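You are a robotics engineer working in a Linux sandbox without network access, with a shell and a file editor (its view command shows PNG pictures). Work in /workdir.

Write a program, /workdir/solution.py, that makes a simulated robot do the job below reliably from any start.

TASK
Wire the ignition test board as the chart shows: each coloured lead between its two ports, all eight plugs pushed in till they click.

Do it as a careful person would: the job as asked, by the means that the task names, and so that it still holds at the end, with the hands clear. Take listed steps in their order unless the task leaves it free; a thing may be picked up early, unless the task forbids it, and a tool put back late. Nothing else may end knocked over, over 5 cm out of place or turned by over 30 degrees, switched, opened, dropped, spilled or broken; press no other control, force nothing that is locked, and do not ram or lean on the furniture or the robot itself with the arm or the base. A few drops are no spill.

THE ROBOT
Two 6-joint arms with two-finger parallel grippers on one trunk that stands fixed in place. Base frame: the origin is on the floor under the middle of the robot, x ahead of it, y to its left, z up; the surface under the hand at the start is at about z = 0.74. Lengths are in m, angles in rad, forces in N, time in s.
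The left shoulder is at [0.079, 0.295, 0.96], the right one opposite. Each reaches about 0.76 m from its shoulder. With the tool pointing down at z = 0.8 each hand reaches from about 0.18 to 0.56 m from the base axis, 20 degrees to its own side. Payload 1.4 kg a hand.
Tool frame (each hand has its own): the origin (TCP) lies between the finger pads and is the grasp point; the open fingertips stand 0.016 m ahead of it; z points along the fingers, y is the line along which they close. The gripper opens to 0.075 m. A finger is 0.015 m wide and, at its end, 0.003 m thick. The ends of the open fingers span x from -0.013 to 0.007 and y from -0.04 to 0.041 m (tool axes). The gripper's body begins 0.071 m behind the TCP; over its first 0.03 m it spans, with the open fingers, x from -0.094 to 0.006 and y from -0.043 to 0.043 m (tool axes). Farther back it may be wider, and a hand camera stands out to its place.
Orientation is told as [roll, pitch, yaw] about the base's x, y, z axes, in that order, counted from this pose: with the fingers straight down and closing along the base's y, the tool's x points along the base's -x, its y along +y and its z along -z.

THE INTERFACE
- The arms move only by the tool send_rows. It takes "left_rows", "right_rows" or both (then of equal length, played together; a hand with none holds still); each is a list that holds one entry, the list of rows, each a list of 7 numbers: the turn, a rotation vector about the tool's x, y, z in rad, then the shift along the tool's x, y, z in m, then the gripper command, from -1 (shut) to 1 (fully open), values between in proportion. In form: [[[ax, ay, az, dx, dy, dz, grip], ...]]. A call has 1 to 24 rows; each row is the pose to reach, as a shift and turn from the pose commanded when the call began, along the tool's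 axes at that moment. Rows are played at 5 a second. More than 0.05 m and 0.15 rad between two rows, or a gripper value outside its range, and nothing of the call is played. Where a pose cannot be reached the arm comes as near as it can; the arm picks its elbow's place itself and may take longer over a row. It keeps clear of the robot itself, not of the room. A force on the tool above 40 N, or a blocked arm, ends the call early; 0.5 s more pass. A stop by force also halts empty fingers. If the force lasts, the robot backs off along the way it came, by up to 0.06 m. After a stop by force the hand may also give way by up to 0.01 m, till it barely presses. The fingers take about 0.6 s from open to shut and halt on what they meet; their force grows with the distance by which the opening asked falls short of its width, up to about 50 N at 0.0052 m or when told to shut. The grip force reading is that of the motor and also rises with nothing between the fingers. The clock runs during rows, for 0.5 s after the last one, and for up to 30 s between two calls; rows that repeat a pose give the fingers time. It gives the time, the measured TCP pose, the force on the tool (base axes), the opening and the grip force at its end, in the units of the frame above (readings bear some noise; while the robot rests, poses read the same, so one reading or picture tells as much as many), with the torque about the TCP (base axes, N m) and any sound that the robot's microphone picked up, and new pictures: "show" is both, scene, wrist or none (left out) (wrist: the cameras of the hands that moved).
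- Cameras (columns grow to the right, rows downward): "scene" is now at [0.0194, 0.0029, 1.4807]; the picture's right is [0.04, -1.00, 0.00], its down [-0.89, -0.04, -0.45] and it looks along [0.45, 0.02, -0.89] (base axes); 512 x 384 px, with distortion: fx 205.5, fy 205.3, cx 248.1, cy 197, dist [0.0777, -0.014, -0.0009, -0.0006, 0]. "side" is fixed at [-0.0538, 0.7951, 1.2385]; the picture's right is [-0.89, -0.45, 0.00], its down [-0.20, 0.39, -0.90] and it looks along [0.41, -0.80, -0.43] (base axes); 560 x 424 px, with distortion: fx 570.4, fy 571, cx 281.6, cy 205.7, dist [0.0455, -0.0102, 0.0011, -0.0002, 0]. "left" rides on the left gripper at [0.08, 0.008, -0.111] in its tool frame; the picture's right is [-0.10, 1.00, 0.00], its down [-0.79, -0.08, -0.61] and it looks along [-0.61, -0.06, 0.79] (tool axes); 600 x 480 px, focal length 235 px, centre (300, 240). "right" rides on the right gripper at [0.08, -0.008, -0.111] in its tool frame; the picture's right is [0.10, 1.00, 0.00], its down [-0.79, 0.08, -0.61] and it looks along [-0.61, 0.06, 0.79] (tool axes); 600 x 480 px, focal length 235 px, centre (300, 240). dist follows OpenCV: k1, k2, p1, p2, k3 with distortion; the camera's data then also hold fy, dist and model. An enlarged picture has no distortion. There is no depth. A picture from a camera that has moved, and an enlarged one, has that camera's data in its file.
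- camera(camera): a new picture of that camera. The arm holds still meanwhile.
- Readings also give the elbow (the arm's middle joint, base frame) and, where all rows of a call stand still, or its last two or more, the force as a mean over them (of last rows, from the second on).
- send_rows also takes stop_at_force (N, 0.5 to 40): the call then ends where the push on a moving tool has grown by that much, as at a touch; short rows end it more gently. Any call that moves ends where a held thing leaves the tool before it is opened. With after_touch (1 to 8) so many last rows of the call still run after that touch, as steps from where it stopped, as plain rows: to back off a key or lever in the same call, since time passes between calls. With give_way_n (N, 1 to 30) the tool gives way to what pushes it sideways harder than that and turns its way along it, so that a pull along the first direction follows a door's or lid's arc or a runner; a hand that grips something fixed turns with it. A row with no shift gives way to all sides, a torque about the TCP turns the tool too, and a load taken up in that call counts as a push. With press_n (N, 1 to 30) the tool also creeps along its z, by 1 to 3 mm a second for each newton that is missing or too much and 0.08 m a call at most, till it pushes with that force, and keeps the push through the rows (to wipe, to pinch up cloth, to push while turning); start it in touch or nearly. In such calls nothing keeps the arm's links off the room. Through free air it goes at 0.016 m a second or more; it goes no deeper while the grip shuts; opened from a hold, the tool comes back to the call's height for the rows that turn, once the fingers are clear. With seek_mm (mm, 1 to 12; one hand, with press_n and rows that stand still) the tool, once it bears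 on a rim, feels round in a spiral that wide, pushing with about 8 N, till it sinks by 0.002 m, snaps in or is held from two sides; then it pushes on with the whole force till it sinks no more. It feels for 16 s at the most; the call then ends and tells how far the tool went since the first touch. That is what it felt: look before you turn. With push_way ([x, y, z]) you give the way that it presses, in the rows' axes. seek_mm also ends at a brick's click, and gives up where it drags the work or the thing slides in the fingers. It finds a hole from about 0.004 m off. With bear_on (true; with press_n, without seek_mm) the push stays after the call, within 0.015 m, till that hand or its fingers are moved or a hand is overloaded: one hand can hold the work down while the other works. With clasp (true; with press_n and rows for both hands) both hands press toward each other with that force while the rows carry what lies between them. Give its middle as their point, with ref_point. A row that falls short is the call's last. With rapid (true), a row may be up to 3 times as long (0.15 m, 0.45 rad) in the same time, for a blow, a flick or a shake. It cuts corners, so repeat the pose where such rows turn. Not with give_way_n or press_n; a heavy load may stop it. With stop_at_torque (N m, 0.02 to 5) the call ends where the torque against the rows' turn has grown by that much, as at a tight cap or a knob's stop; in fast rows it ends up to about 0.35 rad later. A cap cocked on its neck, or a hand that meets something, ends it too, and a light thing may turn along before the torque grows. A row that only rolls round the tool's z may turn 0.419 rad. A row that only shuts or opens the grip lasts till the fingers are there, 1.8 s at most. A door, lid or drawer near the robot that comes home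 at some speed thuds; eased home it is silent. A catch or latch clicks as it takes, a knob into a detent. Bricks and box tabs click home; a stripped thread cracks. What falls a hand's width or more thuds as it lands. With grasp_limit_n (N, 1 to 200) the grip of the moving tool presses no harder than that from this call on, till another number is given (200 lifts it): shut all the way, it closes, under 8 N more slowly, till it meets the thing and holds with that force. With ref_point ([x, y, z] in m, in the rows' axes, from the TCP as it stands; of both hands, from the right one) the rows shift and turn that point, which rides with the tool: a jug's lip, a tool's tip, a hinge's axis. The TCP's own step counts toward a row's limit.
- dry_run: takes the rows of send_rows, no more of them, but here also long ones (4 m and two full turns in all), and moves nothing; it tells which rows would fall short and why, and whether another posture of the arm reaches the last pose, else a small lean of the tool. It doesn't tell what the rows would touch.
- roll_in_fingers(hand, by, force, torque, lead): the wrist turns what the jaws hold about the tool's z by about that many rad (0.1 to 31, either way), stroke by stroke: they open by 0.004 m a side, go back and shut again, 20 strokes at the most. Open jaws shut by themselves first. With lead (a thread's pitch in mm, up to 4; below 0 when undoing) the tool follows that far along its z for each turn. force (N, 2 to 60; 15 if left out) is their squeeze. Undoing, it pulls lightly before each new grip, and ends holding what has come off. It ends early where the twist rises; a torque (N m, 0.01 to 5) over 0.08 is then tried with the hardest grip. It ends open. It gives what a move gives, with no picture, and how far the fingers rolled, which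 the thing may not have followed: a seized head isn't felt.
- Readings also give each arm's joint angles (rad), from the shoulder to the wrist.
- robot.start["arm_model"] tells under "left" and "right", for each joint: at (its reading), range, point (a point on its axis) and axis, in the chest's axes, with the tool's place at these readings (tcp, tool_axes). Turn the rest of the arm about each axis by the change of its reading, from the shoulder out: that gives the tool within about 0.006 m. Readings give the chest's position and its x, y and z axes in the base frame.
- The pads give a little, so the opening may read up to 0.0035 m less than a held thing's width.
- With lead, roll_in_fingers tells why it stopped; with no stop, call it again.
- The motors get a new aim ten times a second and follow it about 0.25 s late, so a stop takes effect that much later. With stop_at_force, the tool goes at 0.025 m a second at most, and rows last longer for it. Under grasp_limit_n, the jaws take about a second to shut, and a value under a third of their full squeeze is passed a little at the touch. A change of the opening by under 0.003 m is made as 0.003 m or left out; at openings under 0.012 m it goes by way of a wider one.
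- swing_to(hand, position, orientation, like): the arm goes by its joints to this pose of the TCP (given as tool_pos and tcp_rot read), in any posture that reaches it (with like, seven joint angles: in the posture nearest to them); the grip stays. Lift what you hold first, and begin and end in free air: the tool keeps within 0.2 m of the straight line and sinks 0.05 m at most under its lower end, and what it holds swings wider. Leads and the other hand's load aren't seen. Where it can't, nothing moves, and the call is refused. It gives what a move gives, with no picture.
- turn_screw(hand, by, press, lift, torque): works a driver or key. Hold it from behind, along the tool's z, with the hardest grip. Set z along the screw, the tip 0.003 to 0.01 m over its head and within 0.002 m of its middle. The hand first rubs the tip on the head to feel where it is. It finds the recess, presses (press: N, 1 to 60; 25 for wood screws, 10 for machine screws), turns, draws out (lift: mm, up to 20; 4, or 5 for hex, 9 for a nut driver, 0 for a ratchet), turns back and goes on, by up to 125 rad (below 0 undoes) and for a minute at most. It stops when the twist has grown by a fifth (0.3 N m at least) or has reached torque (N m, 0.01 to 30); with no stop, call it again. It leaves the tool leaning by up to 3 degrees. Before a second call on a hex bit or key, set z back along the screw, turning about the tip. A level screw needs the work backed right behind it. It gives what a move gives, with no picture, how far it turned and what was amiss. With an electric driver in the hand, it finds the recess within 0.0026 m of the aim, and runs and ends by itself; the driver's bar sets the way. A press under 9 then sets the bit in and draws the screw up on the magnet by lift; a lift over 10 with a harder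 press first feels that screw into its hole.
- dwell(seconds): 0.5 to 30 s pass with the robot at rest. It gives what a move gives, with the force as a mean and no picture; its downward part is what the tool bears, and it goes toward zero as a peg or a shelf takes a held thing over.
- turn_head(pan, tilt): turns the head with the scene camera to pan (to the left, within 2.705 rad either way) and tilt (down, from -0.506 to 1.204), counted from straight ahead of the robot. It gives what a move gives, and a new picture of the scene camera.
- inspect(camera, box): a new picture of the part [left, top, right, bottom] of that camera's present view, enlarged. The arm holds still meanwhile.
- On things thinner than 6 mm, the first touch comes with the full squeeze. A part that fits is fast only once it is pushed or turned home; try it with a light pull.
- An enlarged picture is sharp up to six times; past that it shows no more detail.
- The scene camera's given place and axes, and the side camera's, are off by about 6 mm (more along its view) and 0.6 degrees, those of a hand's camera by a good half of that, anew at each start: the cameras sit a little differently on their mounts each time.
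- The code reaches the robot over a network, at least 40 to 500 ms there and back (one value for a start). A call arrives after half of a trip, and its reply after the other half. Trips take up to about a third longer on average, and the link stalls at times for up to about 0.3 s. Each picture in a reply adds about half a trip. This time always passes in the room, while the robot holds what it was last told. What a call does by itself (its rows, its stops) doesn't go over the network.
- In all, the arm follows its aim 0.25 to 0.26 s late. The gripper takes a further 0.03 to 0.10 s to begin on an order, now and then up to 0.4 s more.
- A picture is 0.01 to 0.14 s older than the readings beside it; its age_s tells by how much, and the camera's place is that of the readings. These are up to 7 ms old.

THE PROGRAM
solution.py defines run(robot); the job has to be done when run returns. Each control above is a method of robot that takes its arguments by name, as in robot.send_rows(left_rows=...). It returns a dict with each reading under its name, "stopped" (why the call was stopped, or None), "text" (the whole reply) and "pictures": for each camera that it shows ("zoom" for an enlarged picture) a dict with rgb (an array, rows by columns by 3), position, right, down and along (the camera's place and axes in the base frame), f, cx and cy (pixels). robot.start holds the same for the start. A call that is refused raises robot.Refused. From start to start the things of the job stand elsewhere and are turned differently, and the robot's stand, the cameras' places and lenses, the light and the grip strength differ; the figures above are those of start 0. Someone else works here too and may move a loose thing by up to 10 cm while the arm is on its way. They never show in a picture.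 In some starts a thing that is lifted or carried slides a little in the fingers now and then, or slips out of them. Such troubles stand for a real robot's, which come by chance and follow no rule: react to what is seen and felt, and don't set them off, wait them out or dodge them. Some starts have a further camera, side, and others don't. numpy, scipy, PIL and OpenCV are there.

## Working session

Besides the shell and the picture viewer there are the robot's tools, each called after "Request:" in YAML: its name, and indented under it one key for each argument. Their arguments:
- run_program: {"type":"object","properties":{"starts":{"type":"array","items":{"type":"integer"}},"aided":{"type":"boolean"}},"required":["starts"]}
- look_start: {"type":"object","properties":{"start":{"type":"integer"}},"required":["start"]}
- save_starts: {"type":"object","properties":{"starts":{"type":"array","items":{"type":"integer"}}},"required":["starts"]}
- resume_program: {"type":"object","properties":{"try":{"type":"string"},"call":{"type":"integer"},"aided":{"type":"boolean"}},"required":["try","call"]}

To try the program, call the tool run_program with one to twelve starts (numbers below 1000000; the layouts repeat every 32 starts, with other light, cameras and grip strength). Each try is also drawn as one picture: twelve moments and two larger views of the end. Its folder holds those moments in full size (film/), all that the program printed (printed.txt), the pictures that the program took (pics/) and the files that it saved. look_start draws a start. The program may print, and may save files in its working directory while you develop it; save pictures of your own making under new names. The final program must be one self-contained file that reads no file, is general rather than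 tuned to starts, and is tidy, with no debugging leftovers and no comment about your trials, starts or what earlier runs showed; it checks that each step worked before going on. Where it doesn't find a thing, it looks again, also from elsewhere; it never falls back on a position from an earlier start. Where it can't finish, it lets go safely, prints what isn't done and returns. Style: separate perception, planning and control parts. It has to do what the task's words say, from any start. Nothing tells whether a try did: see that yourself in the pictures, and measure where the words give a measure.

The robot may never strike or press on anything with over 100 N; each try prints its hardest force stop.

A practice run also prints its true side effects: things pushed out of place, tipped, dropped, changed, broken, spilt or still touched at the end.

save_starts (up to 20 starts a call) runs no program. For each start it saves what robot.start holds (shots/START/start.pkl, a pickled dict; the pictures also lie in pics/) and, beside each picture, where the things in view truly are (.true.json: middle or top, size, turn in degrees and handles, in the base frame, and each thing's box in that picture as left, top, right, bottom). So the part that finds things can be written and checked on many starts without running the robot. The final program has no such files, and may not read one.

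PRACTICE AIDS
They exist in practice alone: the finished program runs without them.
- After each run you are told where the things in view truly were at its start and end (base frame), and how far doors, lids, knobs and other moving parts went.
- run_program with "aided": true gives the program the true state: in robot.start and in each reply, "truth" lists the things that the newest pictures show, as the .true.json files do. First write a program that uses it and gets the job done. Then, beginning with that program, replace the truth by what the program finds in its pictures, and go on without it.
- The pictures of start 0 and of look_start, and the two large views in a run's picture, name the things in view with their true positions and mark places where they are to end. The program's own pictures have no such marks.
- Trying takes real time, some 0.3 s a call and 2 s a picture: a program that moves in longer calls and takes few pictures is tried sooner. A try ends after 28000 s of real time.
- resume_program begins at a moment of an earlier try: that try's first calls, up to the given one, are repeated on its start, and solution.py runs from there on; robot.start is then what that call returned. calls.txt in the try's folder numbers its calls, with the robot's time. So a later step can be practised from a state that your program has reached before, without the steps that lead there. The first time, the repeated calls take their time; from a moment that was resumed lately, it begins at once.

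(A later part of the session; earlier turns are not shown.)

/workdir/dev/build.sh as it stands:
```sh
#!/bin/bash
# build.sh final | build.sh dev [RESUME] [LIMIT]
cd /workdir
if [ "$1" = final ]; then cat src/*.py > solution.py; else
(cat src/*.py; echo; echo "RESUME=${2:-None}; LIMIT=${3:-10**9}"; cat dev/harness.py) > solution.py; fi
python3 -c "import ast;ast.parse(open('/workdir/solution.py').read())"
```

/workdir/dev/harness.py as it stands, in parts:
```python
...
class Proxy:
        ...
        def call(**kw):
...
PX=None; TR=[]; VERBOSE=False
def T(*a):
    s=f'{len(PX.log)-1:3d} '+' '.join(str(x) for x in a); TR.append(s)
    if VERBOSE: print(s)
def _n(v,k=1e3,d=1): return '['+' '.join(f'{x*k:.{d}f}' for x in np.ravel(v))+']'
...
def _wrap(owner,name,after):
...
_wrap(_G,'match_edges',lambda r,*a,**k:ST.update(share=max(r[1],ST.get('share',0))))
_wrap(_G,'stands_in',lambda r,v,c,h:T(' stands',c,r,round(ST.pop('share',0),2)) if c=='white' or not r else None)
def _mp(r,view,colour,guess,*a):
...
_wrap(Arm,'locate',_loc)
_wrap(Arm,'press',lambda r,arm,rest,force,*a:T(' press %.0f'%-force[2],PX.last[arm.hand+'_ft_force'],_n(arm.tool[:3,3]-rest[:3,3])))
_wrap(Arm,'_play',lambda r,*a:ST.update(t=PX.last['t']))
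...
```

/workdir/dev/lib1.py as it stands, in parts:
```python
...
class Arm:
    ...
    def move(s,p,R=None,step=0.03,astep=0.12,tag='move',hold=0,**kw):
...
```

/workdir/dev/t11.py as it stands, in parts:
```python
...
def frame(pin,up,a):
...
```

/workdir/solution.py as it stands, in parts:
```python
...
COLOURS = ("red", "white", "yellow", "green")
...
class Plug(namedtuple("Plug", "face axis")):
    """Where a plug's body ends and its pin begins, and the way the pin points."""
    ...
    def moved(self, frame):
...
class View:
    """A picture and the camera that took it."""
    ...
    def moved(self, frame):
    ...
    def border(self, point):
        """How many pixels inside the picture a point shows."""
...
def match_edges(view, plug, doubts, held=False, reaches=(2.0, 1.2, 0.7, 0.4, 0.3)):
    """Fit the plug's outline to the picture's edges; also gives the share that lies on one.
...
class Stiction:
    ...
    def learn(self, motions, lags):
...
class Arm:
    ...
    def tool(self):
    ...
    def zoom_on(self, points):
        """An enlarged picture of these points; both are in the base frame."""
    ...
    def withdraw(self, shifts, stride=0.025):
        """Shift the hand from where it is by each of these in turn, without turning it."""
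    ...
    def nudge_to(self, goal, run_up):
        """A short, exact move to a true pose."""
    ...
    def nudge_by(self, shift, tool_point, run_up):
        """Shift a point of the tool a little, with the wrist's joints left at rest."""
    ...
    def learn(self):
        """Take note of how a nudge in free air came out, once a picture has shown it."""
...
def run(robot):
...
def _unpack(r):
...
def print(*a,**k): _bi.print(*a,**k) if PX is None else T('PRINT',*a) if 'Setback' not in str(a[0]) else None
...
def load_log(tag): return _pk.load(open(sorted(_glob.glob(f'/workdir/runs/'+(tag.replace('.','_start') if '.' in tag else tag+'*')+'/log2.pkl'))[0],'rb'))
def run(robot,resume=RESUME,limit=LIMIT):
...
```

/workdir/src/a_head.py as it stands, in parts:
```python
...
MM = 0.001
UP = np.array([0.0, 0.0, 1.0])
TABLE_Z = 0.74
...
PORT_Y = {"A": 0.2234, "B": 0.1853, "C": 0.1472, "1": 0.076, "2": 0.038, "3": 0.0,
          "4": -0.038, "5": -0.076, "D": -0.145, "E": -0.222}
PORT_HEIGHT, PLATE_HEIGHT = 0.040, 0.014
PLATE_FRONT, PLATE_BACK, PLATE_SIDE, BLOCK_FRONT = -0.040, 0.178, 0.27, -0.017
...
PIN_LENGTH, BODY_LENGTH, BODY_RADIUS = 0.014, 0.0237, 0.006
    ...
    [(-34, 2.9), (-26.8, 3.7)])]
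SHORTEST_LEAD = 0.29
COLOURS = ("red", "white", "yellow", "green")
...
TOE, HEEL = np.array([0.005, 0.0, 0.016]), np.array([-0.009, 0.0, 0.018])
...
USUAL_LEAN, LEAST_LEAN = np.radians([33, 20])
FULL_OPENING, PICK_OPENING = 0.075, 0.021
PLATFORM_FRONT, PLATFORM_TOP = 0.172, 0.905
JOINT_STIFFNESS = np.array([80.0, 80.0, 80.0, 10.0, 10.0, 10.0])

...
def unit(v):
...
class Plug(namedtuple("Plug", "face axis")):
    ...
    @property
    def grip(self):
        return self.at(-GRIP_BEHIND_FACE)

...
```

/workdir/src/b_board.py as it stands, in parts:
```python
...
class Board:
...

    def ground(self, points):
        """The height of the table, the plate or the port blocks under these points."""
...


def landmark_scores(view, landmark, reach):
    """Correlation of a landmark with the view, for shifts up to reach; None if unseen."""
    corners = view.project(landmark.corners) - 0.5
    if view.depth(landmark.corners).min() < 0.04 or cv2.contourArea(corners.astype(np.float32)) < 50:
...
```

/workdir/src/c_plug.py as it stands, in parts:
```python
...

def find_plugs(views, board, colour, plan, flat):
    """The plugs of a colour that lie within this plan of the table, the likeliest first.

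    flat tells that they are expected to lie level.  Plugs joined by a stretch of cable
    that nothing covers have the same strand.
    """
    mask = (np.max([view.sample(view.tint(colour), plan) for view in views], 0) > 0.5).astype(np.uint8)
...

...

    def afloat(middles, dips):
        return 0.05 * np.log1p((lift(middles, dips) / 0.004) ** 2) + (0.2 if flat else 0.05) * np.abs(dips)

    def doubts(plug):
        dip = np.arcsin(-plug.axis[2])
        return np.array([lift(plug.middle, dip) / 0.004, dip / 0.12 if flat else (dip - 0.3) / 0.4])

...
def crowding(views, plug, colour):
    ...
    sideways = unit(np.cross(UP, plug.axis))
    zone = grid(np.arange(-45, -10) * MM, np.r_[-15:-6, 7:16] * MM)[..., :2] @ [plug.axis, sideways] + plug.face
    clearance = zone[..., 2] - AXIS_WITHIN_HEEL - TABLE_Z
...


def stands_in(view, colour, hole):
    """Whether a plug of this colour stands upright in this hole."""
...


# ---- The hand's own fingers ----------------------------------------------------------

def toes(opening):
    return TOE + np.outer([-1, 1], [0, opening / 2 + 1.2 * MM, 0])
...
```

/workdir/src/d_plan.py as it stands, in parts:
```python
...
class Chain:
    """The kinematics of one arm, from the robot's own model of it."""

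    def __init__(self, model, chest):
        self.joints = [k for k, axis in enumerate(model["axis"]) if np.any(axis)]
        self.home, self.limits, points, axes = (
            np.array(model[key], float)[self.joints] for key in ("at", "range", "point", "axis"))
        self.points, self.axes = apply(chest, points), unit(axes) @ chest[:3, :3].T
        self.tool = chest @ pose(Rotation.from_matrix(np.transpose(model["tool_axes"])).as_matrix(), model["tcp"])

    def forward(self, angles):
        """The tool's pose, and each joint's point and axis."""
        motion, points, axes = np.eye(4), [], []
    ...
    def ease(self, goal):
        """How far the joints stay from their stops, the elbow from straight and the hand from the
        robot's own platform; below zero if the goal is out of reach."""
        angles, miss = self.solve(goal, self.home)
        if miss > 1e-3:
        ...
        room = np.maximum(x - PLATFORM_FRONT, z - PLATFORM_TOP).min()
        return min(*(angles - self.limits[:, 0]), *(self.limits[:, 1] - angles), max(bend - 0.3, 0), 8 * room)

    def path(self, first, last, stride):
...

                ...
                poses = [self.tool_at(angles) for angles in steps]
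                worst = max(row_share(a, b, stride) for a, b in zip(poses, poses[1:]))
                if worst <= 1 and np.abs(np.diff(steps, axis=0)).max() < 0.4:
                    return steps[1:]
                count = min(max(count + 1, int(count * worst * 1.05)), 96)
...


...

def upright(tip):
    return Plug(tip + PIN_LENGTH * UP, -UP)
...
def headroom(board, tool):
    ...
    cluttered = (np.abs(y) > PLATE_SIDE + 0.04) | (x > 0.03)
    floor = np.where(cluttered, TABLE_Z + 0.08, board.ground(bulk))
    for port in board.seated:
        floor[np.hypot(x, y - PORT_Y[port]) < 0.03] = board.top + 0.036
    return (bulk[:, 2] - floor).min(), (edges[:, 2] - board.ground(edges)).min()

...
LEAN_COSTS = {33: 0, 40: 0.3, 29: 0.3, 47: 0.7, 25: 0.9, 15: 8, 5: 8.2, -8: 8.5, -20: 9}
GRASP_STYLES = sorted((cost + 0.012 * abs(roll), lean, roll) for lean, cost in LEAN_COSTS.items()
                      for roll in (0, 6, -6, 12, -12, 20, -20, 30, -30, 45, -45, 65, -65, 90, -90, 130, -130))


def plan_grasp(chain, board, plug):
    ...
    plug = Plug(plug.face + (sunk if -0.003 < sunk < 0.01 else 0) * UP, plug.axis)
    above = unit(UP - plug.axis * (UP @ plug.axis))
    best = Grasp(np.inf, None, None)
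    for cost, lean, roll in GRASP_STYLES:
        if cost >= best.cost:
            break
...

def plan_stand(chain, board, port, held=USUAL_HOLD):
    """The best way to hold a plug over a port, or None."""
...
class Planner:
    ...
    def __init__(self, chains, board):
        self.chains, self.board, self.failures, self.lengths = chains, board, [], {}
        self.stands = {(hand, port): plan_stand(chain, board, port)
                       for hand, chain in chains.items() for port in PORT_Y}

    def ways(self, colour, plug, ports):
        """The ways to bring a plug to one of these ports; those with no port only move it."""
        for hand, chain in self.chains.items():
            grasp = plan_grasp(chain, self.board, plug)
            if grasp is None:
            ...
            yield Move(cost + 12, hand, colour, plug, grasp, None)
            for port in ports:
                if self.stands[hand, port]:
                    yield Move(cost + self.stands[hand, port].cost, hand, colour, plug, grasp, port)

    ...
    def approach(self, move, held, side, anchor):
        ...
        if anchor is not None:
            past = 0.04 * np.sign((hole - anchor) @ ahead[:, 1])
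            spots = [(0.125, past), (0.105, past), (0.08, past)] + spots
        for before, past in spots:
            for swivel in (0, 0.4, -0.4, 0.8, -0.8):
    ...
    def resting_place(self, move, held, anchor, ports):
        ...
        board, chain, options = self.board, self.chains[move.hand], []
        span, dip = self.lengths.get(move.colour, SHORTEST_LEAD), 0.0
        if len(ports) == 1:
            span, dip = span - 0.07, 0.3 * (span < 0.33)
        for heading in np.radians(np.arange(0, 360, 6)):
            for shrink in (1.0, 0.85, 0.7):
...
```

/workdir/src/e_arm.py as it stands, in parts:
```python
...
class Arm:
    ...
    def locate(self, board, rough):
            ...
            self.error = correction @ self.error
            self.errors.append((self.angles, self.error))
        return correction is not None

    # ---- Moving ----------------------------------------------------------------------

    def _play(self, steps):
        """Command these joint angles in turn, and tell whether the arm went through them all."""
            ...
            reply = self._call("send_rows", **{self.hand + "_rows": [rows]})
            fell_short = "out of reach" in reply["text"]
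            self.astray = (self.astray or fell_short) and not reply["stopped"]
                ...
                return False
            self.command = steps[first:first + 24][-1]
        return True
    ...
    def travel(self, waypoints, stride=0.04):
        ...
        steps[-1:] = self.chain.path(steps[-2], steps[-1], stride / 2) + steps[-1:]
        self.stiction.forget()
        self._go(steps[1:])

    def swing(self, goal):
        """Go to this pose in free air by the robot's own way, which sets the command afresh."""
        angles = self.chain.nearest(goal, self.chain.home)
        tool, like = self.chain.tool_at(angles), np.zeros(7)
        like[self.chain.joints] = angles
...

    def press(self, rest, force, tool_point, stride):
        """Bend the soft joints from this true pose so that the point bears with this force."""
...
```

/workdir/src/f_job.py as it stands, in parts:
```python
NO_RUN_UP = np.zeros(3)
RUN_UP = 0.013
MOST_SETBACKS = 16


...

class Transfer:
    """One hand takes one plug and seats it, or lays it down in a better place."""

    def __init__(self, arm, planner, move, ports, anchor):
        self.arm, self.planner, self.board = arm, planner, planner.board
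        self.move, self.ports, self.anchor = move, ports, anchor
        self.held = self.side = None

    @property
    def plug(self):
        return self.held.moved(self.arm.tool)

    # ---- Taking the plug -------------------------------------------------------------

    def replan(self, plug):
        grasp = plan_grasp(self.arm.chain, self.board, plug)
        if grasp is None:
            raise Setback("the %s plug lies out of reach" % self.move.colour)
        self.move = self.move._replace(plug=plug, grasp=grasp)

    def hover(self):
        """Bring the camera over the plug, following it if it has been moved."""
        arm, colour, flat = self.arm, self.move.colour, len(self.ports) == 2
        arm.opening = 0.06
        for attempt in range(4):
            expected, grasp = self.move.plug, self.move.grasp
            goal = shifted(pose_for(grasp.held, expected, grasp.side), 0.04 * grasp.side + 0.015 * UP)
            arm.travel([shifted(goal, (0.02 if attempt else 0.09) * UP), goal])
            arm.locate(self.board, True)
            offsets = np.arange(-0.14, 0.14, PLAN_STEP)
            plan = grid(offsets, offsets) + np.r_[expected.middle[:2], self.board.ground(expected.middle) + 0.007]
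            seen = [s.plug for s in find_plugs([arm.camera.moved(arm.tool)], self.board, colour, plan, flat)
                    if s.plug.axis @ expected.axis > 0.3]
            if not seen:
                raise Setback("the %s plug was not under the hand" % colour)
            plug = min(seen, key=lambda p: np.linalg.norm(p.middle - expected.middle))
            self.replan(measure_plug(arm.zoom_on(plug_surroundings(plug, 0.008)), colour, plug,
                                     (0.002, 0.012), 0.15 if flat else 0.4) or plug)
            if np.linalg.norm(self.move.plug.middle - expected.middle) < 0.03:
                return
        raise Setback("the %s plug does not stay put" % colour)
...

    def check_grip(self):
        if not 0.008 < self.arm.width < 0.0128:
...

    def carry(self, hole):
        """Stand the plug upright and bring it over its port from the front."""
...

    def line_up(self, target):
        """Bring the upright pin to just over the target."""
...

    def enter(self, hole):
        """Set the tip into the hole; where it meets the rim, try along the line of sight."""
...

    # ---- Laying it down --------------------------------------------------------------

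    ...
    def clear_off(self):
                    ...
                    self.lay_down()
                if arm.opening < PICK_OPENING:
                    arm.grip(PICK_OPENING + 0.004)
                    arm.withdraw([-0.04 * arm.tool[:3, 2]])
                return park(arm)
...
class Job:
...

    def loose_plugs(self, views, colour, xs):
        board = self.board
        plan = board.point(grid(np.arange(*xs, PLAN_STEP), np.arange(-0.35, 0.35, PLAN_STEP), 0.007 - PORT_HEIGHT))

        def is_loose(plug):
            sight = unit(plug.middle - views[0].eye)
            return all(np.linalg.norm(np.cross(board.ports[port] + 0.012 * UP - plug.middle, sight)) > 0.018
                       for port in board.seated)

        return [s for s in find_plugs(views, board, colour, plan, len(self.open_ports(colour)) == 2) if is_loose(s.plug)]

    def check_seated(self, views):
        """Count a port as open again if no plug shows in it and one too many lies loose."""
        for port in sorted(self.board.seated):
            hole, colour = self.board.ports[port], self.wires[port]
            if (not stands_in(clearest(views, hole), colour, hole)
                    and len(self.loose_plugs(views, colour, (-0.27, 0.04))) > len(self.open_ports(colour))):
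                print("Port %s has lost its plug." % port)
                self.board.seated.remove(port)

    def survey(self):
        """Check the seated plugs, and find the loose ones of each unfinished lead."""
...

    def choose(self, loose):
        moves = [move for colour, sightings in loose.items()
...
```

```bash
cd /workdir; cp -r src dev/src_v3; cat dev/ed.py; cat > dev/p1.py <<'E'
import sys; sys.path.insert(0,'/workdir/dev')
def sub(f,a,b):
    p='/workdir/src/'+f; s=open(p).read(); assert s.count(a)==1,(f,a[:50],s.count(a)); open(p,'w').write(s.replace(a,b))
def between(f,a,b,new):
    p='/workdir/src/'+f; s=open(p).read(); assert s.count(a)==1,(f,a,s.count(a)); i=s.index(a); j=s.index(b,i+len(a)); open(p,'w').write(s[:i]+new+s[j:])
E
cat > dev/e_1.py <<'E'
from p1 import *
sub('a_head.py','FULL_OPENING, PICK_OPENING = 0.075, 0.021','FULL_OPENING, ROOMY_OPENING, NARROW_OPENING = 0.075, 0.026, 0.021')
between('b_board.py','    def ground(self, points):','\n\ndef landmark_scores','''    def ground(self, points, margin=0.0):
        """The height of the table, the plate or the port blocks under, or this near, these points."""
        x, y, _ = np.moveaxis(self.local(points), -1, 0)
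        on_plate = (x > PLATE_FRONT - margin) & (x < PLATE_BACK) & (np.abs(y) < PLATE_SIDE + margin)
        blocks = (np.abs(y) < 0.094 + margin) & (x < 0.093)
        for port_y in PORT_Y.values():
            blocks = blocks | ((np.abs(y - port_y) < 0.021 + margin) & (x < 0.034))
        return TABLE_Z + np.where(blocks & (x > BLOCK_FRONT - margin), PORT_HEIGHT, on_plate * PLATE_HEIGHT)
''')
# plugs
sub('c_plug.py','''def find_plugs(views, board, colour, plan, flat):''','''def find_plugs(views, board, colour, plan, usual_dip, dip_spread):''')
sub('c_plug.py','''    flat tells that they are expected to lie level.  Plugs joined by a stretch of cable
    that nothing covers have the same strand.
''','''    Their pins are expected to dip by about usual_dip.  Plugs joined by a stretch of cable
    that nothing covers have the same strand.
''')
sub('c_plug.py','(0.2 if flat else 0.05) * np.abs(dips)','0.024 * np.abs(dips - usual_dip) / dip_spread')
sub('c_plug.py','dip / 0.12 if flat else (dip - 0.3) / 0.4])','(dip - usual_dip) / dip_spread])')
sub('c_plug.py','np.r_[-15:-6, 7:16]','np.r_[-17:-6, 7:18]')
# planning
sub('d_plan.py','''    """The kinematics of one arm, from the robot's own model of it."""
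''','''    """The kinematics of one arm, from the robot's own model of it.

    offset is how far the wrist was last seen from where that model puts it.
    """
''')
sub('d_plan.py','''model["tcp"])

''','''model["tcp"])
        self.offset = np.zeros(3)

''')
sub('d_plan.py','''robot's own platform; below zero if the goal is out of reach."""
        angles, miss = self.solve(goal, self.home)''','''robot's own platform in this true pose; below zero if it is out of reach."""
        angles, miss = self.solve(shifted(goal, -self.offset), self.home)''')
sub('d_plan.py','max(bend - 0.3, 0)','max(bend - 0.42, 0)')
sub('d_plan.py','''                worst = max(row_share(a, b, stride) for a, b in zip(poses, poses[1:]))
                if worst <= 1 and np.abs(np.diff(steps, axis=0)).max() < 0.4:
''','''                worst = max(np.abs(np.diff(steps, axis=0)).max() / (8 * stride),
                            *(row_share(a, b, stride) for a, b in zip(poses, poses[1:])))
                if worst <= 1:
''')
sub('d_plan.py','board.ground(bulk))','board.ground(bulk, 0.007))')
sub('d_plan.py','board.ground(edges)).min()','board.ground(edges, 0.003)).min()')
between('d_plan.py','def plan_stand(chain','\n\nMove = ','''def plan_stands(chain, board, port, held=USUAL_HOLD):
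    """The ways to hold a plug over a port, the best first."""
    options = []
    for yaw in np.radians([0, 12, -12, 24, -24, 36, -36]):
        side = turn(yaw * UP) @ -board.frame[:3, 0]
        ease = min(chain.ease(pose_for(held, upright(board.ports[port] + height * UP), side))
                   for height in (-0.045, 0.03))
        askew = np.arccos(side[:2] @ unit((chain.points[0] - board.ports[port])[:2]))
        options.append(Grasp(0.6 * abs(yaw) + askew ** 2 + strain(ease - 0.05), held, side))
    return sorted((option for option in options if option.cost < np.inf), key=lambda option: option.cost)
''')
sub('d_plan.py','''        self.chains, self.board, self.failures, self.lengths = chains, board, [], {}
        self.stands = {(hand, port): plan_stand(chain, board, port)
                       for hand, chain in chains.items() for port in PORT_Y}
''','''        self.chains, self.board, self.failures, self.lengths, self._stands = chains, board, [], {}, {}

    def stands(self, hand, port):
        key = (hand, port, *np.round(self.chains[hand].offset, 2))
        if key not in self._stands:
            self._stands[key] = plan_stands(self.chains[hand], self.board, port)
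        return self._stands[key]

    def usual_dip(self, colour, ports):
        """A lead that rises from a port holds its loose plug up at the back, a short one more."""
        if len(ports) == 2:
            return 0.0
        return 0.3 if self.lengths.get(colour, SHORTEST_LEAD) < SHORTEST_LEAD + 0.04 else 0.08
''')
sub('d_plan.py','''                if self.stands[hand, port]:
                    yield Move(cost + self.stands[hand, port].cost, hand, colour, plug, grasp, port)''','''                for stand in self.stands(hand, port)[:1]:
                    yield Move(cost + stand.cost, hand, colour, plug, grasp, port)''')
sub('d_plan.py','''        span, dip = self.lengths.get(move.colour, SHORTEST_LEAD), 0.0
        if len(ports) == 1:
            span, dip = span - 0.07, 0.3 * (span < 0.33)
''','''        span = self.lengths.get(move.colour, SHORTEST_LEAD) - 0.07 * (len(ports) == 1)
        dip = self.usual_dip(move.colour, ports)
''')
# arm
sub('e_arm.py','''            self.errors.append((self.angles, self.error))
''','''            self.errors.append((self.angles, self.error))
            wrist = self.chain.forward(self.angles)[1][3]
            self.chain.offset = apply(self.error, wrist) - wrist
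''')
between('e_arm.py','    def _play(self, steps):','            fell_short =','''    def _rows(self, steps):
        """These joint angles as the arguments of a call."""
        grip = float(np.clip(2 * self.opening / FULL_OPENING - 1, -1, 1))
        start = inverse(self.chain.tool_at(self.command))
        poses = [start @ self.chain.tool_at(angles) for angles in steps]
        return {self.hand + "_rows": [[[*map(float, turn_vector(p[:3, :3])), *map(float, p[:3, 3]), grip] for p in poses]]}

    def _play(self, steps):
        """Command these joint angles in turn, and tell whether the arm went through them all."""
        for first in range(0, len(steps), MOST_ROWS):
            reply = self._call("send_rows", **self._rows(steps[first:first + MOST_ROWS]))
''')
sub('e_arm.py','steps[first:first + 24][-1]','steps[first:first + MOST_ROWS][-1]')
sub('a_head.py','JOINT_STIFFNESS =','MOST_ROWS = 24\nJOINT_STIFFNESS =')
sub('e_arm.py','''        self.stiction.forget()
        self._go(steps[1:])
''','''        self.stiction.forget()
        if self._play(steps[1:]):
            return
        if not self.astray or len(waypoints) == 1:
            raise Setback("the %s arm was stopped on its way" % self.hand)
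        self.travel(waypoints[-1:], stride)
''')
between('e_arm.py','    def press(self','    def grip(self','''    def _bent(self, rest, force, tool_point):
        """The command that bends the soft joints from this true pose till the point bears with this force."""
        angles = self._angles_for(rest, self.chain.home)
        torques = force @ self.error[:3, :3] @ self.chain.jacobian(angles, tool_point)
        return self.chain.within(angles - self.stiction.sag + torques / JOINT_STIFFNESS)

    def _ramp(self, first, last):
        count = int(row_share(self.chain.tool_at(first), self.chain.tool_at(last), 0.025)) + 1
        return list(np.linspace(first, last, count + 1)[1:])

    def could_press(self, rest, force, tool_point):
        """Whether the robot would follow the command for this push, which lies far beyond the work."""
        steps = np.linspace(self.command, self._bent(rest, force, tool_point), 7)[1:]
        return "fall short" not in self._call("dry_run", **self._rows(steps))["text"]

    def press(self, rest, force, tool_point, rows):
        """Bear with this force for up to so many rows, and let up again within the same call."""
        bent, slack = self._bent(rest, force, tool_point), self._bent(rest, np.zeros(3), tool_point)
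        there, back = self._ramp(self.command, bent), self._ramp(bent, slack) + [slack]
        self._play(there + [bent] * min(rows, MOST_ROWS - len(there) - len(back)) + back)

''')
E
cd dev && python3 e_1.py
```

```text
def sub(f,a,b):
    f='/workdir/'+f; s=open(f).read(); assert s.count(a)==1,(f,a,s.count(a)); open(f,'w').write(s.replace(a,b))
def between(f,a,b,new):
    f='/workdir/'+f; s=open(f).read(); assert s.count(a)==1,(f,a,s.count(a)); i=s.index(a); j=s.index(b,i+1) if b else len(s); open(f,'w').write(s[:i]+new+s[j:])
```

```bash
cd /workdir; cat > dev/t52.py <<'E'
# white share at empty / filled ports in logged head views (uses the old build)
import sys; sys.path.insert(0,'/workdir')
import solution as S, numpy as np
from solution import *
for tag in ('025.0','025.2','025.3','025.6','025.8'):
    try: S.run(None,resume=(tag,14))
    except BaseException as e: pass
    B=S.JOB.board; L=load_log(tag); E=[];F=[]
    for n,(name,kw,r) in enumerate(L):
        if name=='inspect' and kw['camera']=='scene' and n>8 and n%3==0:
            r=S._unpack(r); v=View(r['pictures']['zoom']).moved(B.scene_error)
            for port in 'C1':
                hole=B.ports[port]
                if v.border(hole)<25 or v.border(hole+0.04*UP)<5: continue
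                t=[x for x in r['truth'] if 'white' in x['name'] and 'plug' in x['name'] and np.linalg.norm(np.array(x['centre'])[:2]-hole[:2])<0.012]
                sh=[match_edges(v,Plug(hole+h*UP,-UP),lambda p:np.r_[(p.face-hole-h*UP)/np.array([5e-4,5e-4,1e-3]),(p.axis+UP)/0.02],reaches=(0.7,0.4))[1] for h in (0,0.0055,0.011)]
                (F if t else E).append(sh)
    print(tag,'empty max',np.round(np.max(E,0),2) if E else None,len(E),'full min',np.round(np.min(F,0),2) if F else None,'med',np.round(np.median(F,0),2) if F else None)
E
python3 dev/t52.py 2>&1 | grep -v seated
```

```text
(no output)
```

```bash
cd /workdir; python3 dev/t52.py 2>&1 | cut -c1-200 | head -20
```

```text
seated 0 calls 15 setbacks 0 rests 0
seated 0 calls 15 setbacks 0 rests 0
seated 0 calls 15 setbacks 0 rests 0
seated 0 calls 15 setbacks 0 rests 0
seated 0 calls 15 setbacks 0 rests 0
```

```bash
cd /workdir; sed -i 's/^from solution import \*/from solution import *\nfrom builtins import print/' dev/t52.py; python3 dev/t52.py 2>&1 | grep -v seated
```

```text
025.0 empty max [0.08 0.19 0.22] 2 full min [0.5  0.38 0.3 ] med [0.64 0.43 0.36]
025.2 empty max [0.67 0.49 0.36] 12 full min None med None
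025.3 empty max [0.24 0.24 0.25] 4 full min [0.5  0.36 0.26] med [0.7  0.51 0.44]
025.6 empty max [0.13 0.22 0.23] 3 full min [0.43 0.35 0.3 ] med [0.56 0.41 0.37]
025.8 empty max [0.11 0.24 0.22] 9 full min [0.53 0.39 0.3 ] med [0.54 0.43 0.32]
```

```bash
cd /workdir; cat > dev/e_2.py <<'E'
from p1 import *
sub('b_board.py','''    def ground(self, points, margin=0.0):''','''    def port_holding(self, plug):
        """The port in which this plug stands, or None."""
        for name, hole in self.ports.items():
            if plug.axis[2] < -0.95 and plug.tip[2] < self.top and np.linalg.norm((plug.tip - hole)[:2]) < 0.007:
                return name
        return None

    def ground(self, points, margin=0.0):''')
between('c_plug.py','def stands_in(view','\n\n# ---- The hand','''def stands_in(view, colour, face):
    """Whether a plug of this colour stands upright with its face at this point."""
    aside = unit(np.cross(UP, face - view.eye))
    body = grid(np.arange(2, 22) * MM, np.arange(-3, 4) * MM)[..., :2] @ [UP, aside] + face
    if colour != "white":
        return view.sample(view.tint(colour), body).mean() > 0.65
    return match_edges(view, Plug(face, -UP), lambda plug: np.r_[
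        (plug.face - face) / [0.0005, 0.0005, 0.001], (plug.axis + UP) / 0.02], reaches=(0.7, 0.4))[1] > 0.37
''')
sub('d_plan.py','''GRASP_STYLES = sorted((cost + 0.012 * abs(roll), lean, roll) for lean, cost in LEAN_COSTS.items()
                      for roll in (0, 6, -6, 12, -12, 20, -20, 30, -30, 45, -45, 65, -65, 90, -90, 130, -130))
''','''STANDING_LEAN_COSTS = {47: 0, 40: 0.2, 33: 0.5, 25: 1.5}
ROLLS = (0, 6, -6, 12, -12, 20, -20, 30, -30, 45, -45, 65, -65, 90, -90, 130, -130)
''')
sub('d_plan.py','''    above = unit(UP - plug.axis * (UP @ plug.axis))
    best = Grasp(np.inf, None, None)
    for cost, lean, roll in GRASP_STYLES:
''','''    standing = plug.axis[2] < -0.95
    above = -board.frame[:3, 0] if standing else UP
    above = unit(above - plug.axis * (above @ plug.axis))
    leans = STANDING_LEAN_COSTS if standing else LEAN_COSTS
    best = Grasp(np.inf, None, None)
    for cost, lean, roll in sorted((leans[lean] + 0.012 * abs(roll), lean, roll) for lean in leans for roll in ROLLS):
''')
sub('d_plan.py','''        for hand, chain in self.chains.items():
            grasp = plan_grasp''','''        begun = [port for port in ports if port == self.board.port_holding(plug)]
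        for hand, chain in self.chains.items():
            grasp = plan_grasp''')
sub('d_plan.py','''            for port in ports:
                for stand in self.stands(hand, port)[:1]:
                    yield Move(cost + stand.cost, hand''','''            for port in begun or ports:
                for stand in self.stands(hand, port)[:1]:
                    yield Move(cost + stand.cost - 60 * len(begun), hand''')
sub('d_plan.py','''            past = 0.04 * np.sign((hole - anchor) @ ahead[:, 1])
            spots = [(0.125, past), (0.105, past), (0.08, past)] + spots
''','''            way = np.sign((hole - anchor) @ ahead[:, 1])
            spots = [(before, way * past) for before in (0.125, 0.105, 0.08) for past in (0.07, 0.04)
                     if abs(PORT_Y[move.port] + way * past) < PLATE_SIDE] + spots
''')
sub('d_plan.py','''def upright(tip):''','''def flattened(plug, dip):
    """The plug let down about its tip to this dip, if it dips more."""
    if -plug.axis[2] <= np.sin(dip):
        return plug
    axis = pointing(np.arctan2(plug.axis[1], plug.axis[0]), dip)
    return Plug(plug.tip - PIN_LENGTH * axis, axis)


def upright(tip):''')
sub('f_job.py','MOST_SETBACKS = 16','MOST_SETBACKS = 24')
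between('f_job.py','class Transfer:','    def check_grip(self):','''class Transfer:
    """One hand takes one plug and seats it, or lays it down in a better place.

    held is the plug in the tool frame; side is where the camera stands once it is upright.
    """

    def __init__(self, arm, planner, move, ports, anchor):
        self.arm, self.planner, self.board = arm, planner, planner.board
        self.move, self.ports, self.anchor = move, ports, anchor
        self.hole = self.board.ports.get(move.port)
        self.held = self.side = None
        self.pressed_dip, self.pushed_by, self.opening = np.pi / 2, 0.0, NARROW_OPENING

    @property
    def plug(self):
        return self.held.moved(self.arm.tool)

    @property
    def depth(self):
        """How deep the held plug's pin is in its hole; zero if it is elsewhere."""
        offset = self.plug.tip - self.hole
        return max(-offset[2], 0.0) if np.linalg.norm(offset[:2]) < 0.005 else 0.0

    # ---- Taking the plug -------------------------------------------------------------

    def expected(self, plug):
        """How this plug will lie once the hand bears on the arch of its cable."""
        plug = flattened(plug, self.pressed_dip)
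        return Plug(plug.at(self.pushed_by), plug.axis)

    def replan(self, plug):
        grasp = plan_grasp(self.arm.chain, self.board, self.expected(plug))
        if grasp is None:
            raise Setback("the %s plug lies out of reach" % self.move.colour)
        self.move = self.move._replace(plug=plug, grasp=grasp)

    def over_plug(self, standoff):
        """The tool's pose for the planned grasp, drawn back by this much."""
        _, held, side = self.move.grasp
        return shifted(pose_for(held, self.expected(self.move.plug), side), standoff * side)

    def turn_needed(self):
        return np.linalg.norm(turn_vector(self.over_plug(0)[:3, :3] @ self.arm.tool[:3, :3].T))

    def sight(self):
        """Find the plug with the hand's camera, near where it was last seen."""
        arm, board, colour, last = self.arm, self.board, self.move.colour, self.move.plug
        flat, seen = len(self.ports) == 2, []
        if not board.port_holding(last):
            offsets = np.arange(-0.14, 0.14, PLAN_STEP)
            plan = grid(offsets, offsets) + np.r_[last.middle[:2], board.ground(last.middle) + 0.007]
            seen = [s for s in find_plugs([arm.camera.moved(arm.tool)], board, colour, plan, *((0, 0.12) if flat else (0.3, 0.4)))
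                    if s.plug.axis @ last.axis > 0.3 and board.port_holding(s.plug) not in board.seated]
        if seen:
            rough, _, _, crowded = min(seen, key=lambda s: np.linalg.norm(s.plug.middle - last.middle))
            view = arm.zoom_on(plug_surroundings(rough, 0.008))
            return measure_plug(view, colour, rough, (0.002, 0.012), 0.15 if flat else 0.4) or rough, crowded
        plug = measure_plug(arm.zoom_on(plug_surroundings(last, 0.018)), colour, last, (0.007, 0.012), 0.5)
        if plug is None:
            raise Setback("the %s plug was not under the hand" % colour)
        return plug, 1.0

    def hover(self):
        """Bring the camera over the plug and turn the hand to suit it, following it if it has been moved."""
        arm = self.arm
        arm.opening = 0.06
        for _ in range(5):
            last, goal = self.move.plug, shifted(self.over_plug(0.04), 0.015 * UP)
            near = np.linalg.norm(goal[:3, 3] - arm.tool[:3, 3]) < 0.12
            arm.travel([shifted(goal, (0.02 if near else 0.09) * UP), goal])
            arm.locate(self.board, True)
            plug, crowded = self.sight()
            self.replan(plug)
            if np.linalg.norm(plug.middle - last.middle) < 0.03 and self.turn_needed() < 0.3:
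                level = abs(self.over_plug(0)[2, 1]) < 0.13
                self.opening = ROOMY_OPENING if level and crowded < 0.2 else NARROW_OPENING
                return
        raise Setback("the %s plug does not stay put" % self.move.colour)

    def step_in(self, standoff):
        """Move the open fingers to this distance over the plug, and look at it again.

        The hand turns only while it is well off the table.
        """
        arm, (_, held, side), plug = self.arm, self.move.grasp, self.move.plug
        goal, aloft = self.over_plug(standoff), standoff > 0.02
        arm.opening = 0.04 if aloft else self.opening
        if aloft and self.turn_needed() > 0.045:
            arm.nudge_to(goal, RUN_UP * side)
        else:
            arm.nudge_by(apply(goal, held.grip) - apply(arm.tool, held.grip), held.grip,
                         RUN_UP * side if standoff > 0 else NO_RUN_UP)
        view = arm.zoom_on(plug_surroundings(plug, 0.006))
        if standoff > 0:
            arm.learn()
        plug = (measure_plug(view, self.move.colour, plug, (0.0015, 0.002), 0.15)
                or measure_plug(view, self.move.colour, plug, (0.006, 0.008), 0.4))
        if plug is None:
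            raise Setback("lost sight of the %s plug" % self.move.colour)
        self.move = self.move._replace(plug=plug)

    def miss(self, plug):
        """How far this plug is from its place between the fingers: ahead, aside and below."""
        held = self.move.grasp.held
        return np.array([held.axis, [0, 1, 0], -held.camera_side]) @ (apply(inverse(self.arm.tool), plug.grip) - held.grip)

    def close_in(self, particular):
        """Lower the open fingers round the plug, looking after each step; tell whether they can take it."""
        room = self.opening / 2 - BODY_RADIUS
        for standoff, tolerances in ((0.024, (0.006, 0.006, 0.008)), (0.009, (0.003, 0.45 * room, 0.005))):
            for _ in range(3):
                self.step_in(standoff)
                if (np.abs(self.miss(self.expected(self.move.plug)) - [0, 0, standoff]) < tolerances).all():
                    break
        for most_gap in (0.0015, 0.003, 0.0046):
            self.step_in(-0.002)
            ahead, aside, gap = self.miss(self.move.plug)
            if abs(aside) > room + 0.001 or gap < most_gap and abs(ahead) < 0.0045:
                break
        lying = self.move.plug.moved(inverse(self.arm.tool))
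        least_lean = min(self.move.grasp.held.lean - 0.08, LEAST_LEAN + 0.04) - 0.2 * (not particular)
        if gap < most_gap and abs(aside) < room + 0.001 and abs(lying.axis[1]) < 0.45:
            if -0.0045 < ahead < (0.0045 if particular else 0.0065) and lying.lean > least_lean:
                return True
        if len(self.ports) == 1 and self.move.plug.axis[2] > -0.8:
            self.pressed_dip = np.arcsin(-self.move.plug.axis[2])
            self.pushed_by = np.clip(self.pushed_by + ahead, 0, 0.008)
        return False

    def pick(self):
        """Take the plug and lift it, unless it already stands in its port."""
        arm = self.arm
        for particular in (True, True, False):
            self.hover()
            if self.close_in(particular):
                break
            arm.withdraw([0.035 * self.move.grasp.side])
            self.replan(self.move.plug)
        else:
            raise Setback("could not get the fingers round the %s plug" % self.move.colour)
        lying = self.move.plug.moved(inverse(arm.tool))
        axis = unit(lying.axis * [1, 0, 1])
        arm.grip(0.0)
        self.check_grip()
        self.held = Plug(lying.grip * [1, 0, 1] + GRIP_BEHIND_FACE * axis, axis)
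        if self.move.port and self.board.port_holding(self.move.plug) == self.move.port:
            self.side = unit(self.move.grasp.side * [1, 1, 0])
            self.locate()
        else:
            arm.withdraw([0.05 * UP], 0.02)
        self.check_hold()

''')
between('f_job.py','    def carry(self, hole):','    def line_up(self','''    def carry(self):
        """Stand the plug upright and bring it over its port from the front, in a posture fit for pushing."""
        arm, held = self.arm, self.held
        stands = plan_stands(arm.chain, self.board, self.move.port, held)
        if not stands:
            raise Setback("port %s is out of reach" % self.move.port)
        sunk = upright(self.hole - DETENT_DEPTH * UP)
        self.side = next((stand.side for force in (24, 18) for stand in stands[:5]
                          if arm.could_press(pose_for(held, sunk, stand.side), -force * UP, held.face)), stands[0].side)
        trailing = self.anchor if len(self.ports) == 2 else None
        arm.travel([self.planner.approach(self.move, held, self.side, trailing),
                    pose_for(held, upright(self.hole + 0.03 * UP), self.side)], 0.03)
        self.check_grip()
        self.locate(True)
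        self.check_hold()

''')
between('f_job.py','    def enter(self, hole):','    # ---- Laying it down','''    def push(self, force, depth, rows):
        """Push straight down on the plug, whose pin should come to this depth, and see where it got to.

        Where the robot's own body is in the way of the command, the push slants away from it.
        """
        arm = self.arm
        rest = shifted(arm.tool, (self.hole[2] - depth - self.plug.tip[2]) * UP)
        pushes = [-force * share * (UP + slant * self.side) for share, slant in ((1, 0), (1, 0.12), (0.85, 0.15), (0.7, 0.15))]
        if force > LIGHT_PUSH:
            pushes[0] = next((push for push in pushes[:-1] if arm.could_press(rest, push, self.held.face)), pushes[-1])
        arm.press(rest, pushes[0], self.held.face, rows)
        self.check_grip()
        self.locate()
        self.check_hold()

    def enter(self):
        """Set the tip on the hole and push lightly; where it stays on the rim, try along the line of sight."""
        arm = self.arm
        for short in np.array([0.8, 2.2, -0.8, 0.8, 3.4, -2.2]) * MM:
            target = self.hole + short * self.side
            self.line_up(target)
            for run_up in (RUN_UP * UP, NO_RUN_UP):
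                arm.nudge_by(target - 0.003 * UP - self.plug.tip, self.held.tip, run_up)
                self.locate()
                if self.plug.tip[2] < target[2]:
                    break
            if self.depth and np.linalg.norm((self.plug.tip - target)[:2]) < 0.003:
                self.push(LIGHT_PUSH, 0.005, 3)
                if self.depth > 0.0028:
                    return
            arm.nudge_by(target + 0.005 * UP - self.plug.tip, self.held.tip, RUN_UP * UP)
            self.locate()
            self.check_hold()
        raise Setback("the pin did not find its hole")

    def push_home(self):
        """Push harder each time till the plug clicks; tell whether it did."""
        for force in FIRM_PUSHES:
            clicked = any("snap" in sound or "click" in sound for sound in self.arm.heard)
            if self.depth > PIN_LENGTH - (0.003 if clicked else 0.0005):
                return True
            if not force or self.depth < 0.0028 or (self.held.face - TOE) @ self.held.axis < 0.002:
                return False
            self.arm.heard.clear()
            self.push(force, DETENT_DEPTH, 9 if force < 20 else 14)

    def pull_out(self):
        """Draw the pin straight up out of its hole, harder each time."""
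        arm, rest = self.arm, shifted(self.arm.tool, 0.03 * UP)
        for force in (0, 6, 12, 18):
            arm.press(rest, force * UP, self.held.face, 3)
            if self.plug.tip[2] > self.board.top + 0.006:
                return
        self.held = None
        raise Setback("the plug sticks in port %s" % self.move.port)

    def seat(self):
        """Bring the plug into its port.  One that goes in but does not click is left there, to be gripped anew."""
        for attempt in range(2):
            brought = attempt > 0 or self.side is None
            if brought:
                self.carry()
                self.enter()
            if self.push_home():
                self.board.seated.add(self.move.port)
            if self.move.port in self.board.seated or brought and self.depth > 0.006:
                self.held = None
                self.arm.grip(NARROW_OPENING)
                self.arm.withdraw([-0.085 * self.arm.tool[:3, 2]])
                return
            self.pull_out()
        raise Setback("the plug did not click")

''')
sub('f_job.py','''        for force in FIRM_PUSHES:''','''        for force in (*FIRM_PUSHES, None):''')
sub('f_job.py','RUN_UP = 0.013\n','RUN_UP = 0.013\nLIGHT_PUSH, FIRM_PUSHES = 8, (18, 24, 28)\n')
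sub('a_head.py','SHORTEST_LEAD = 0.29','DETENT_DEPTH, SHORTEST_LEAD = 0.010, 0.29')
sub('f_job.py','''                if arm.opening < PICK_OPENING:
                    arm.grip(PICK_OPENING + 0.004)
''','''                if arm.opening < NARROW_OPENING:
                    arm.grip(ROOMY_OPENING)
''')
between('f_job.py','    def loose_plugs(self','    def check_seated','''    def loose_plugs(self, views, colour, xs):
        """The plugs of a colour that lie in this strip of the table, or stand in an open port."""
        board, ports = self.board, self.open_ports(colour)
        plan = board.point(grid(np.arange(*xs, PLAN_STEP), np.arange(-0.35, 0.35, PLAN_STEP), 0.007 - PORT_HEIGHT))
        faces = {port: board.ports[port] + height * MM * UP for port in ports for height in (0, 11, 5.5)
                 if stands_in(clearest(views, board.ports[port]), colour, board.ports[port] + height * MM * UP)}

        def is_loose(plug):
            sight = unit(plug.middle - views[0].eye)
            return all(np.linalg.norm(np.cross(board.ports[port] + 0.015 * UP - plug.middle, sight)) > 0.02
                       for port in (*board.seated, *faces))

        lying = find_plugs(views, board, colour, plan, self.planner.usual_dip(colour, ports), 0.1)
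        return [Sighting(Plug(face, -UP), 1.0, None, 0.0) for face in faces.values()] + [s for s in lying if is_loose(s.plug)]

''')
between('f_job.py','    def check_seated','    def survey','''    def check_seated(self, views):
        """Count a port as open again if no plug shows in it and one too many lies loose."""
        for port in sorted(self.board.seated):
            hole, colour = self.board.ports[port], self.wires[port]
            if (not stands_in(clearest(views, hole), colour, hole)
                    and len(self.loose_plugs(views, colour, (-0.27, 0.04))) > len(self.open_ports(colour))):
                print("Port %s has lost its plug." % port)
                self.board.seated.remove(port)

''')
E
cd dev && python3 e_2.py && cd .. && python3 - <<'E'
s=open('dev/harness.py').read()
s=s.replace("""_wrap(Arm,'press',lambda r,arm,rest,force,*a:T(' press %.0f'%-force[2],PX.last[arm.hand+'_ft_force'],_n(arm.tool[:3,3]-rest[:3,3])))""",
"""_wrap(Arm,'press',lambda r,arm,rest,force,*a:T(' press %.0f'%-force[2],'slant%.1f'%np.linalg.norm(force[:2])))
_wrap(Arm,'could_press',lambda r,arm,rest,force,*a:None if r else T(' cannot %.0f'%-force[2],PX.last['text'].split('(',1)[1][7:60]))
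_wrap(Transfer,'close_in',lambda r,s,p:T(' closein',r,'open%.0f'%(s.opening*1e3),_n(s.miss(s.move.plug)),'lean%.0f'%np.degrees(s.move.plug.moved(inverse(s.arm.tool)).lean)))""")
s=s.replace("""_wrap(_G,'stands_in',lambda r,v,c,h:T(' stands',c,r,round(ST.pop('share',0),2)) if c=='white' or not r else None)""",
"""def _si_(r,v,c,h):
    sh=ST.pop('share',0); port=min(JOB.board.ports,key=lambda p:np.linalg.norm(JOB.board.ports[p]-h))
    if bool(r)!=(port in JOB.board.seated): T(' stands',c,port,r,_n(h[2]-JOB.board.top),round(sh,2))
_wrap(_G,'stands_in',_si_)""")
open('dev/harness.py','w').write(s)
E
dev/build.sh dev; grep -n "PICK_OPENING\|plan_stand(" solution.py; python3 -m pyflakes solution.py 2>&1 | head
```

```text
python3.13: No module named pyflakes
```

```bash
cd /workdir; cat > dev/e_3.py <<'E'
from p1 import *
sub('f_job.py','''        self.pressed_dip, self.pushed_by, self.opening = np.pi / 2, 0.0, NARROW_OPENING
''','''        self.pressed_dip, self.pushed_by, self.opening = np.pi / 2, 0.0, NARROW_OPENING
        arm.heard.clear()

    @property
    def clicked(self):
        return any("snap" in sound or "click" in sound for sound in self.arm.heard)
''')
sub('f_job.py','''            clicked = any("snap" in sound or "click" in sound for sound in self.arm.heard)
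            if self.depth > PIN_LENGTH - (0.003 if clicked else 0.0005):''','''            if self.depth > PIN_LENGTH - (0.003 if self.clicked else 0.0005):''')
sub('f_job.py','''            self.arm.heard.clear()
            self.push(force''','''            self.push(force''')
sub('f_job.py','''        self.locate()
        self.check_hold()

    def enter(self):''','''        self.locate()
        if not self.clicked:
            self.check_hold()

    def enter(self):''')
sub('f_job.py','''            if self.plug.tip[2] > self.board.top + 0.006:
                return''','''            if self.plug.tip[2] > self.board.top + 0.006:
                return arm.heard.clear()''')
sub('f_job.py','''            if self.depth and np.linalg.norm((self.plug.tip - target)[:2]) < 0.003:''','''            if self.plug.tip[2] < target[2] + 0.001 and np.linalg.norm((self.plug.tip - target)[:2]) < 0.003:''')
sub('f_job.py','''        for most_gap in (0.0015, 0.003, 0.0046):
            self.step_in(-0.002)
            ahead, aside, gap = self.miss(self.move.plug)
''','''        pushes = []
        for most_gap in (0.0015, 0.003, 0.0046):
            self.step_in(-0.002)
            ahead, aside, gap = self.miss(self.move.plug)
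            pushes, self.pushed_by = pushes + [self.pushed_by + ahead], 0.0
''')
sub('f_job.py','np.clip(self.pushed_by + ahead, 0, 0.008)','np.clip(pushes[0], 0, 0.008)')
between('f_job.py','    def loose_plugs(self','    def choose(self','''    def standing_plugs(self, views, colour):
        """The plugs that stand in an open port of their colour without having clicked."""
        plugs = []
        for port in self.open_ports(colour):
            faces = self.board.ports[port] + np.outer([0.0055, 0.011, 0.0], UP)
            plugs += [Plug(face, -UP) for face in faces if stands_in(clearest(views, face), colour, face)][:1]
        return plugs

    def loose_plugs(self, views, colour, xs):
        """The plugs of a colour that lie in this strip of the table."""
        board = self.board
        plan = board.point(grid(np.arange(*xs, PLAN_STEP), np.arange(-0.35, 0.35, PLAN_STEP), 0.007 - PORT_HEIGHT))
        taken = [board.ports[port] + 0.012 * UP for port in board.seated]
        taken += [plug.middle for plug in self.standing_plugs(views, colour)]
        sightings = find_plugs(views, board, colour, plan, self.planner.usual_dip(colour, self.open_ports(colour)), 0.1)
        return [s for s in sightings if all(
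            np.linalg.norm(np.cross(middle - s.plug.middle, unit(s.plug.middle - views[0].eye))) > 0.02 for middle in taken)]

    def check_seated(self, views):
        """Count a port as open again if no plug shows in it and one too many lies loose."""
        for port in sorted(self.board.seated):
            hole, colour = self.board.ports[port], self.wires[port]
            if (not stands_in(clearest(views, hole), colour, hole)
                    and len(self.loose_plugs(views, colour, (-0.27, 0.04))) > len(self.open_ports(colour))):
                print("Port %s has lost its plug." % port)
                self.board.seated.remove(port)

    def survey(self):
        """Check the seated plugs, and find the others of each unfinished lead."""
        views, behind, found = self.head_views((-0.25, 0.05)), None, {}
        self.check_seated(views)
        for colour in filter(self.open_ports, COLOURS):
            standing = [Sighting(plug, 1.0, None, 0.0) for plug in self.standing_plugs(views, colour)]
            lying = self.loose_plugs(views, colour, (-0.27, 0.04))
            if not lying and not standing:
                behind = behind or self.head_views((-0.06, 0.24))
                lying = self.loose_plugs(behind, colour, (-0.04, 0.24))
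            found[colour] = lying[:len(self.open_ports(colour))] + standing
        return found

''')
sub('d_plan.py','- 60 * len(begun)','- 10 * len(begun)')
E
cd dev && python3 e_3.py && cd .. && dev/build.sh dev && cat > dev/lint.py <<'E'
import ast,builtins,sys,subprocess
src=subprocess.check_output('cat /workdir/src/*.py',shell=True,text=True); t=ast.parse(src)
defs=set(dir(builtins)); used=set(); attrs=set(); adefs=set()
for n in ast.walk(t):
    if isinstance(n,(ast.FunctionDef,ast.ClassDef)): defs.add(n.name); adefs.add(n.name)
    elif isinstance(n,ast.Name): (used if isinstance(n.ctx,ast.Load) else defs).add(n.id)
    elif isinstance(n,ast.arg): defs.add(n.arg)
    elif isinstance(n,ast.alias): defs.add((n.asname or n.name).split('.')[0])
    elif isinstance(n,ast.ExceptHandler) and n.name: defs.add(n.name)
    elif isinstance(n,ast.Attribute): (attrs if isinstance(n.ctx,ast.Load) else adefs).add(n.attr)
print('undefined',used-defs); print('unused',(defs|adefs)-used-attrs-set(dir(builtins))-{'_','run','__init__'})
print('long',[i+1 for i,l in enumerate(src.split('\n')) if len(l)>120], len(src.split('\n')))
E
python3 dev/lint.py; cat > dev/t53.py <<'E'
import sys,time; sys.path.insert(0,'/workdir')
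import solution as S
S.VERBOSE=True
for tag in sys.argv[1:]:
    t=time.time(); S.run(None,resume=(tag,13)); print(time.time()-t)
E
python3 dev/t53.py 025.1 025.3 2>&1 | cut -c1-170
```

```text
undefined set()
unused set()
long [1096, 1229, 1419, 1472, 1595, 1664, 1756] 1823
'+' '.join(str(x) for x in a); TR.append(s)
                                     ^^^^^^^^^^^^^^^^^^^
RecursionError: maximum recursion depth exceeded

0.2883155345916748
'+' '.join(str(x) for x in a); TR.append(s)
                                     ^^^^^^^^^^^^^^^^^^^
RecursionError: maximum recursion depth exceeded

0.3077433109283447
```

```bash
cd /workdir; sed -i 's/if VERBOSE: print(s)/if VERBOSE: _bi.print(s)/' dev/harness.py; dev/build.sh dev; python3 dev/t53.py 025.1 025.3 2>&1 | cut -c1-170
```

```text
  2 fingers [-2.1 -1.9 -3.1]
  4 fingers [-3.4 -2.0 1.0]
 10 CHOOSE t=7 left white C 1.5 [-157.3 136.7 -36.1] hd93 dip0 truth-err[1.9 0.5 -2.2] dip0 lean33 roll0 c0.0 crowd [0.0, 0.0, 0.0, 0.0, 0.0, 0.0, 0.0, 0.0]
 12  loc  err[-16.6 -0.8 1.6][0.2 -2.9 -0.0]
 13  plug [-159.0 135.9 -33.1] hd93 dip0 sh0.87 truth-err[0.1 -0.2 0.9] dip0 miss [-0.8 11.6 -55.7]
 13  replan lean33 roll0 c0.0
 13 ended
seated 0 calls 14 setbacks 0 rests 0
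5.730487108230591
  2 fingers [5.1 1.1 -6.4]
  4 fingers [-2.0 2.7 -1.3]
 10 CHOOSE t=6 left white C 1.54 [-153.2 102.3 -36.0] hd92 dip0 truth-err[1.1 0.1 -2.0] dip0 lean33 roll-0 c0.0 crowd [0.0, 0.0, 0.0, 0.0, 0.0, 0.0, 0.0, 0.0]
 13  loc  err[25.8 8.8 11.5][4.6 0.9 -1.0]
 13 ended
seated 0 calls 14 setbacks 0 rests 0
5.2844061851501465
```

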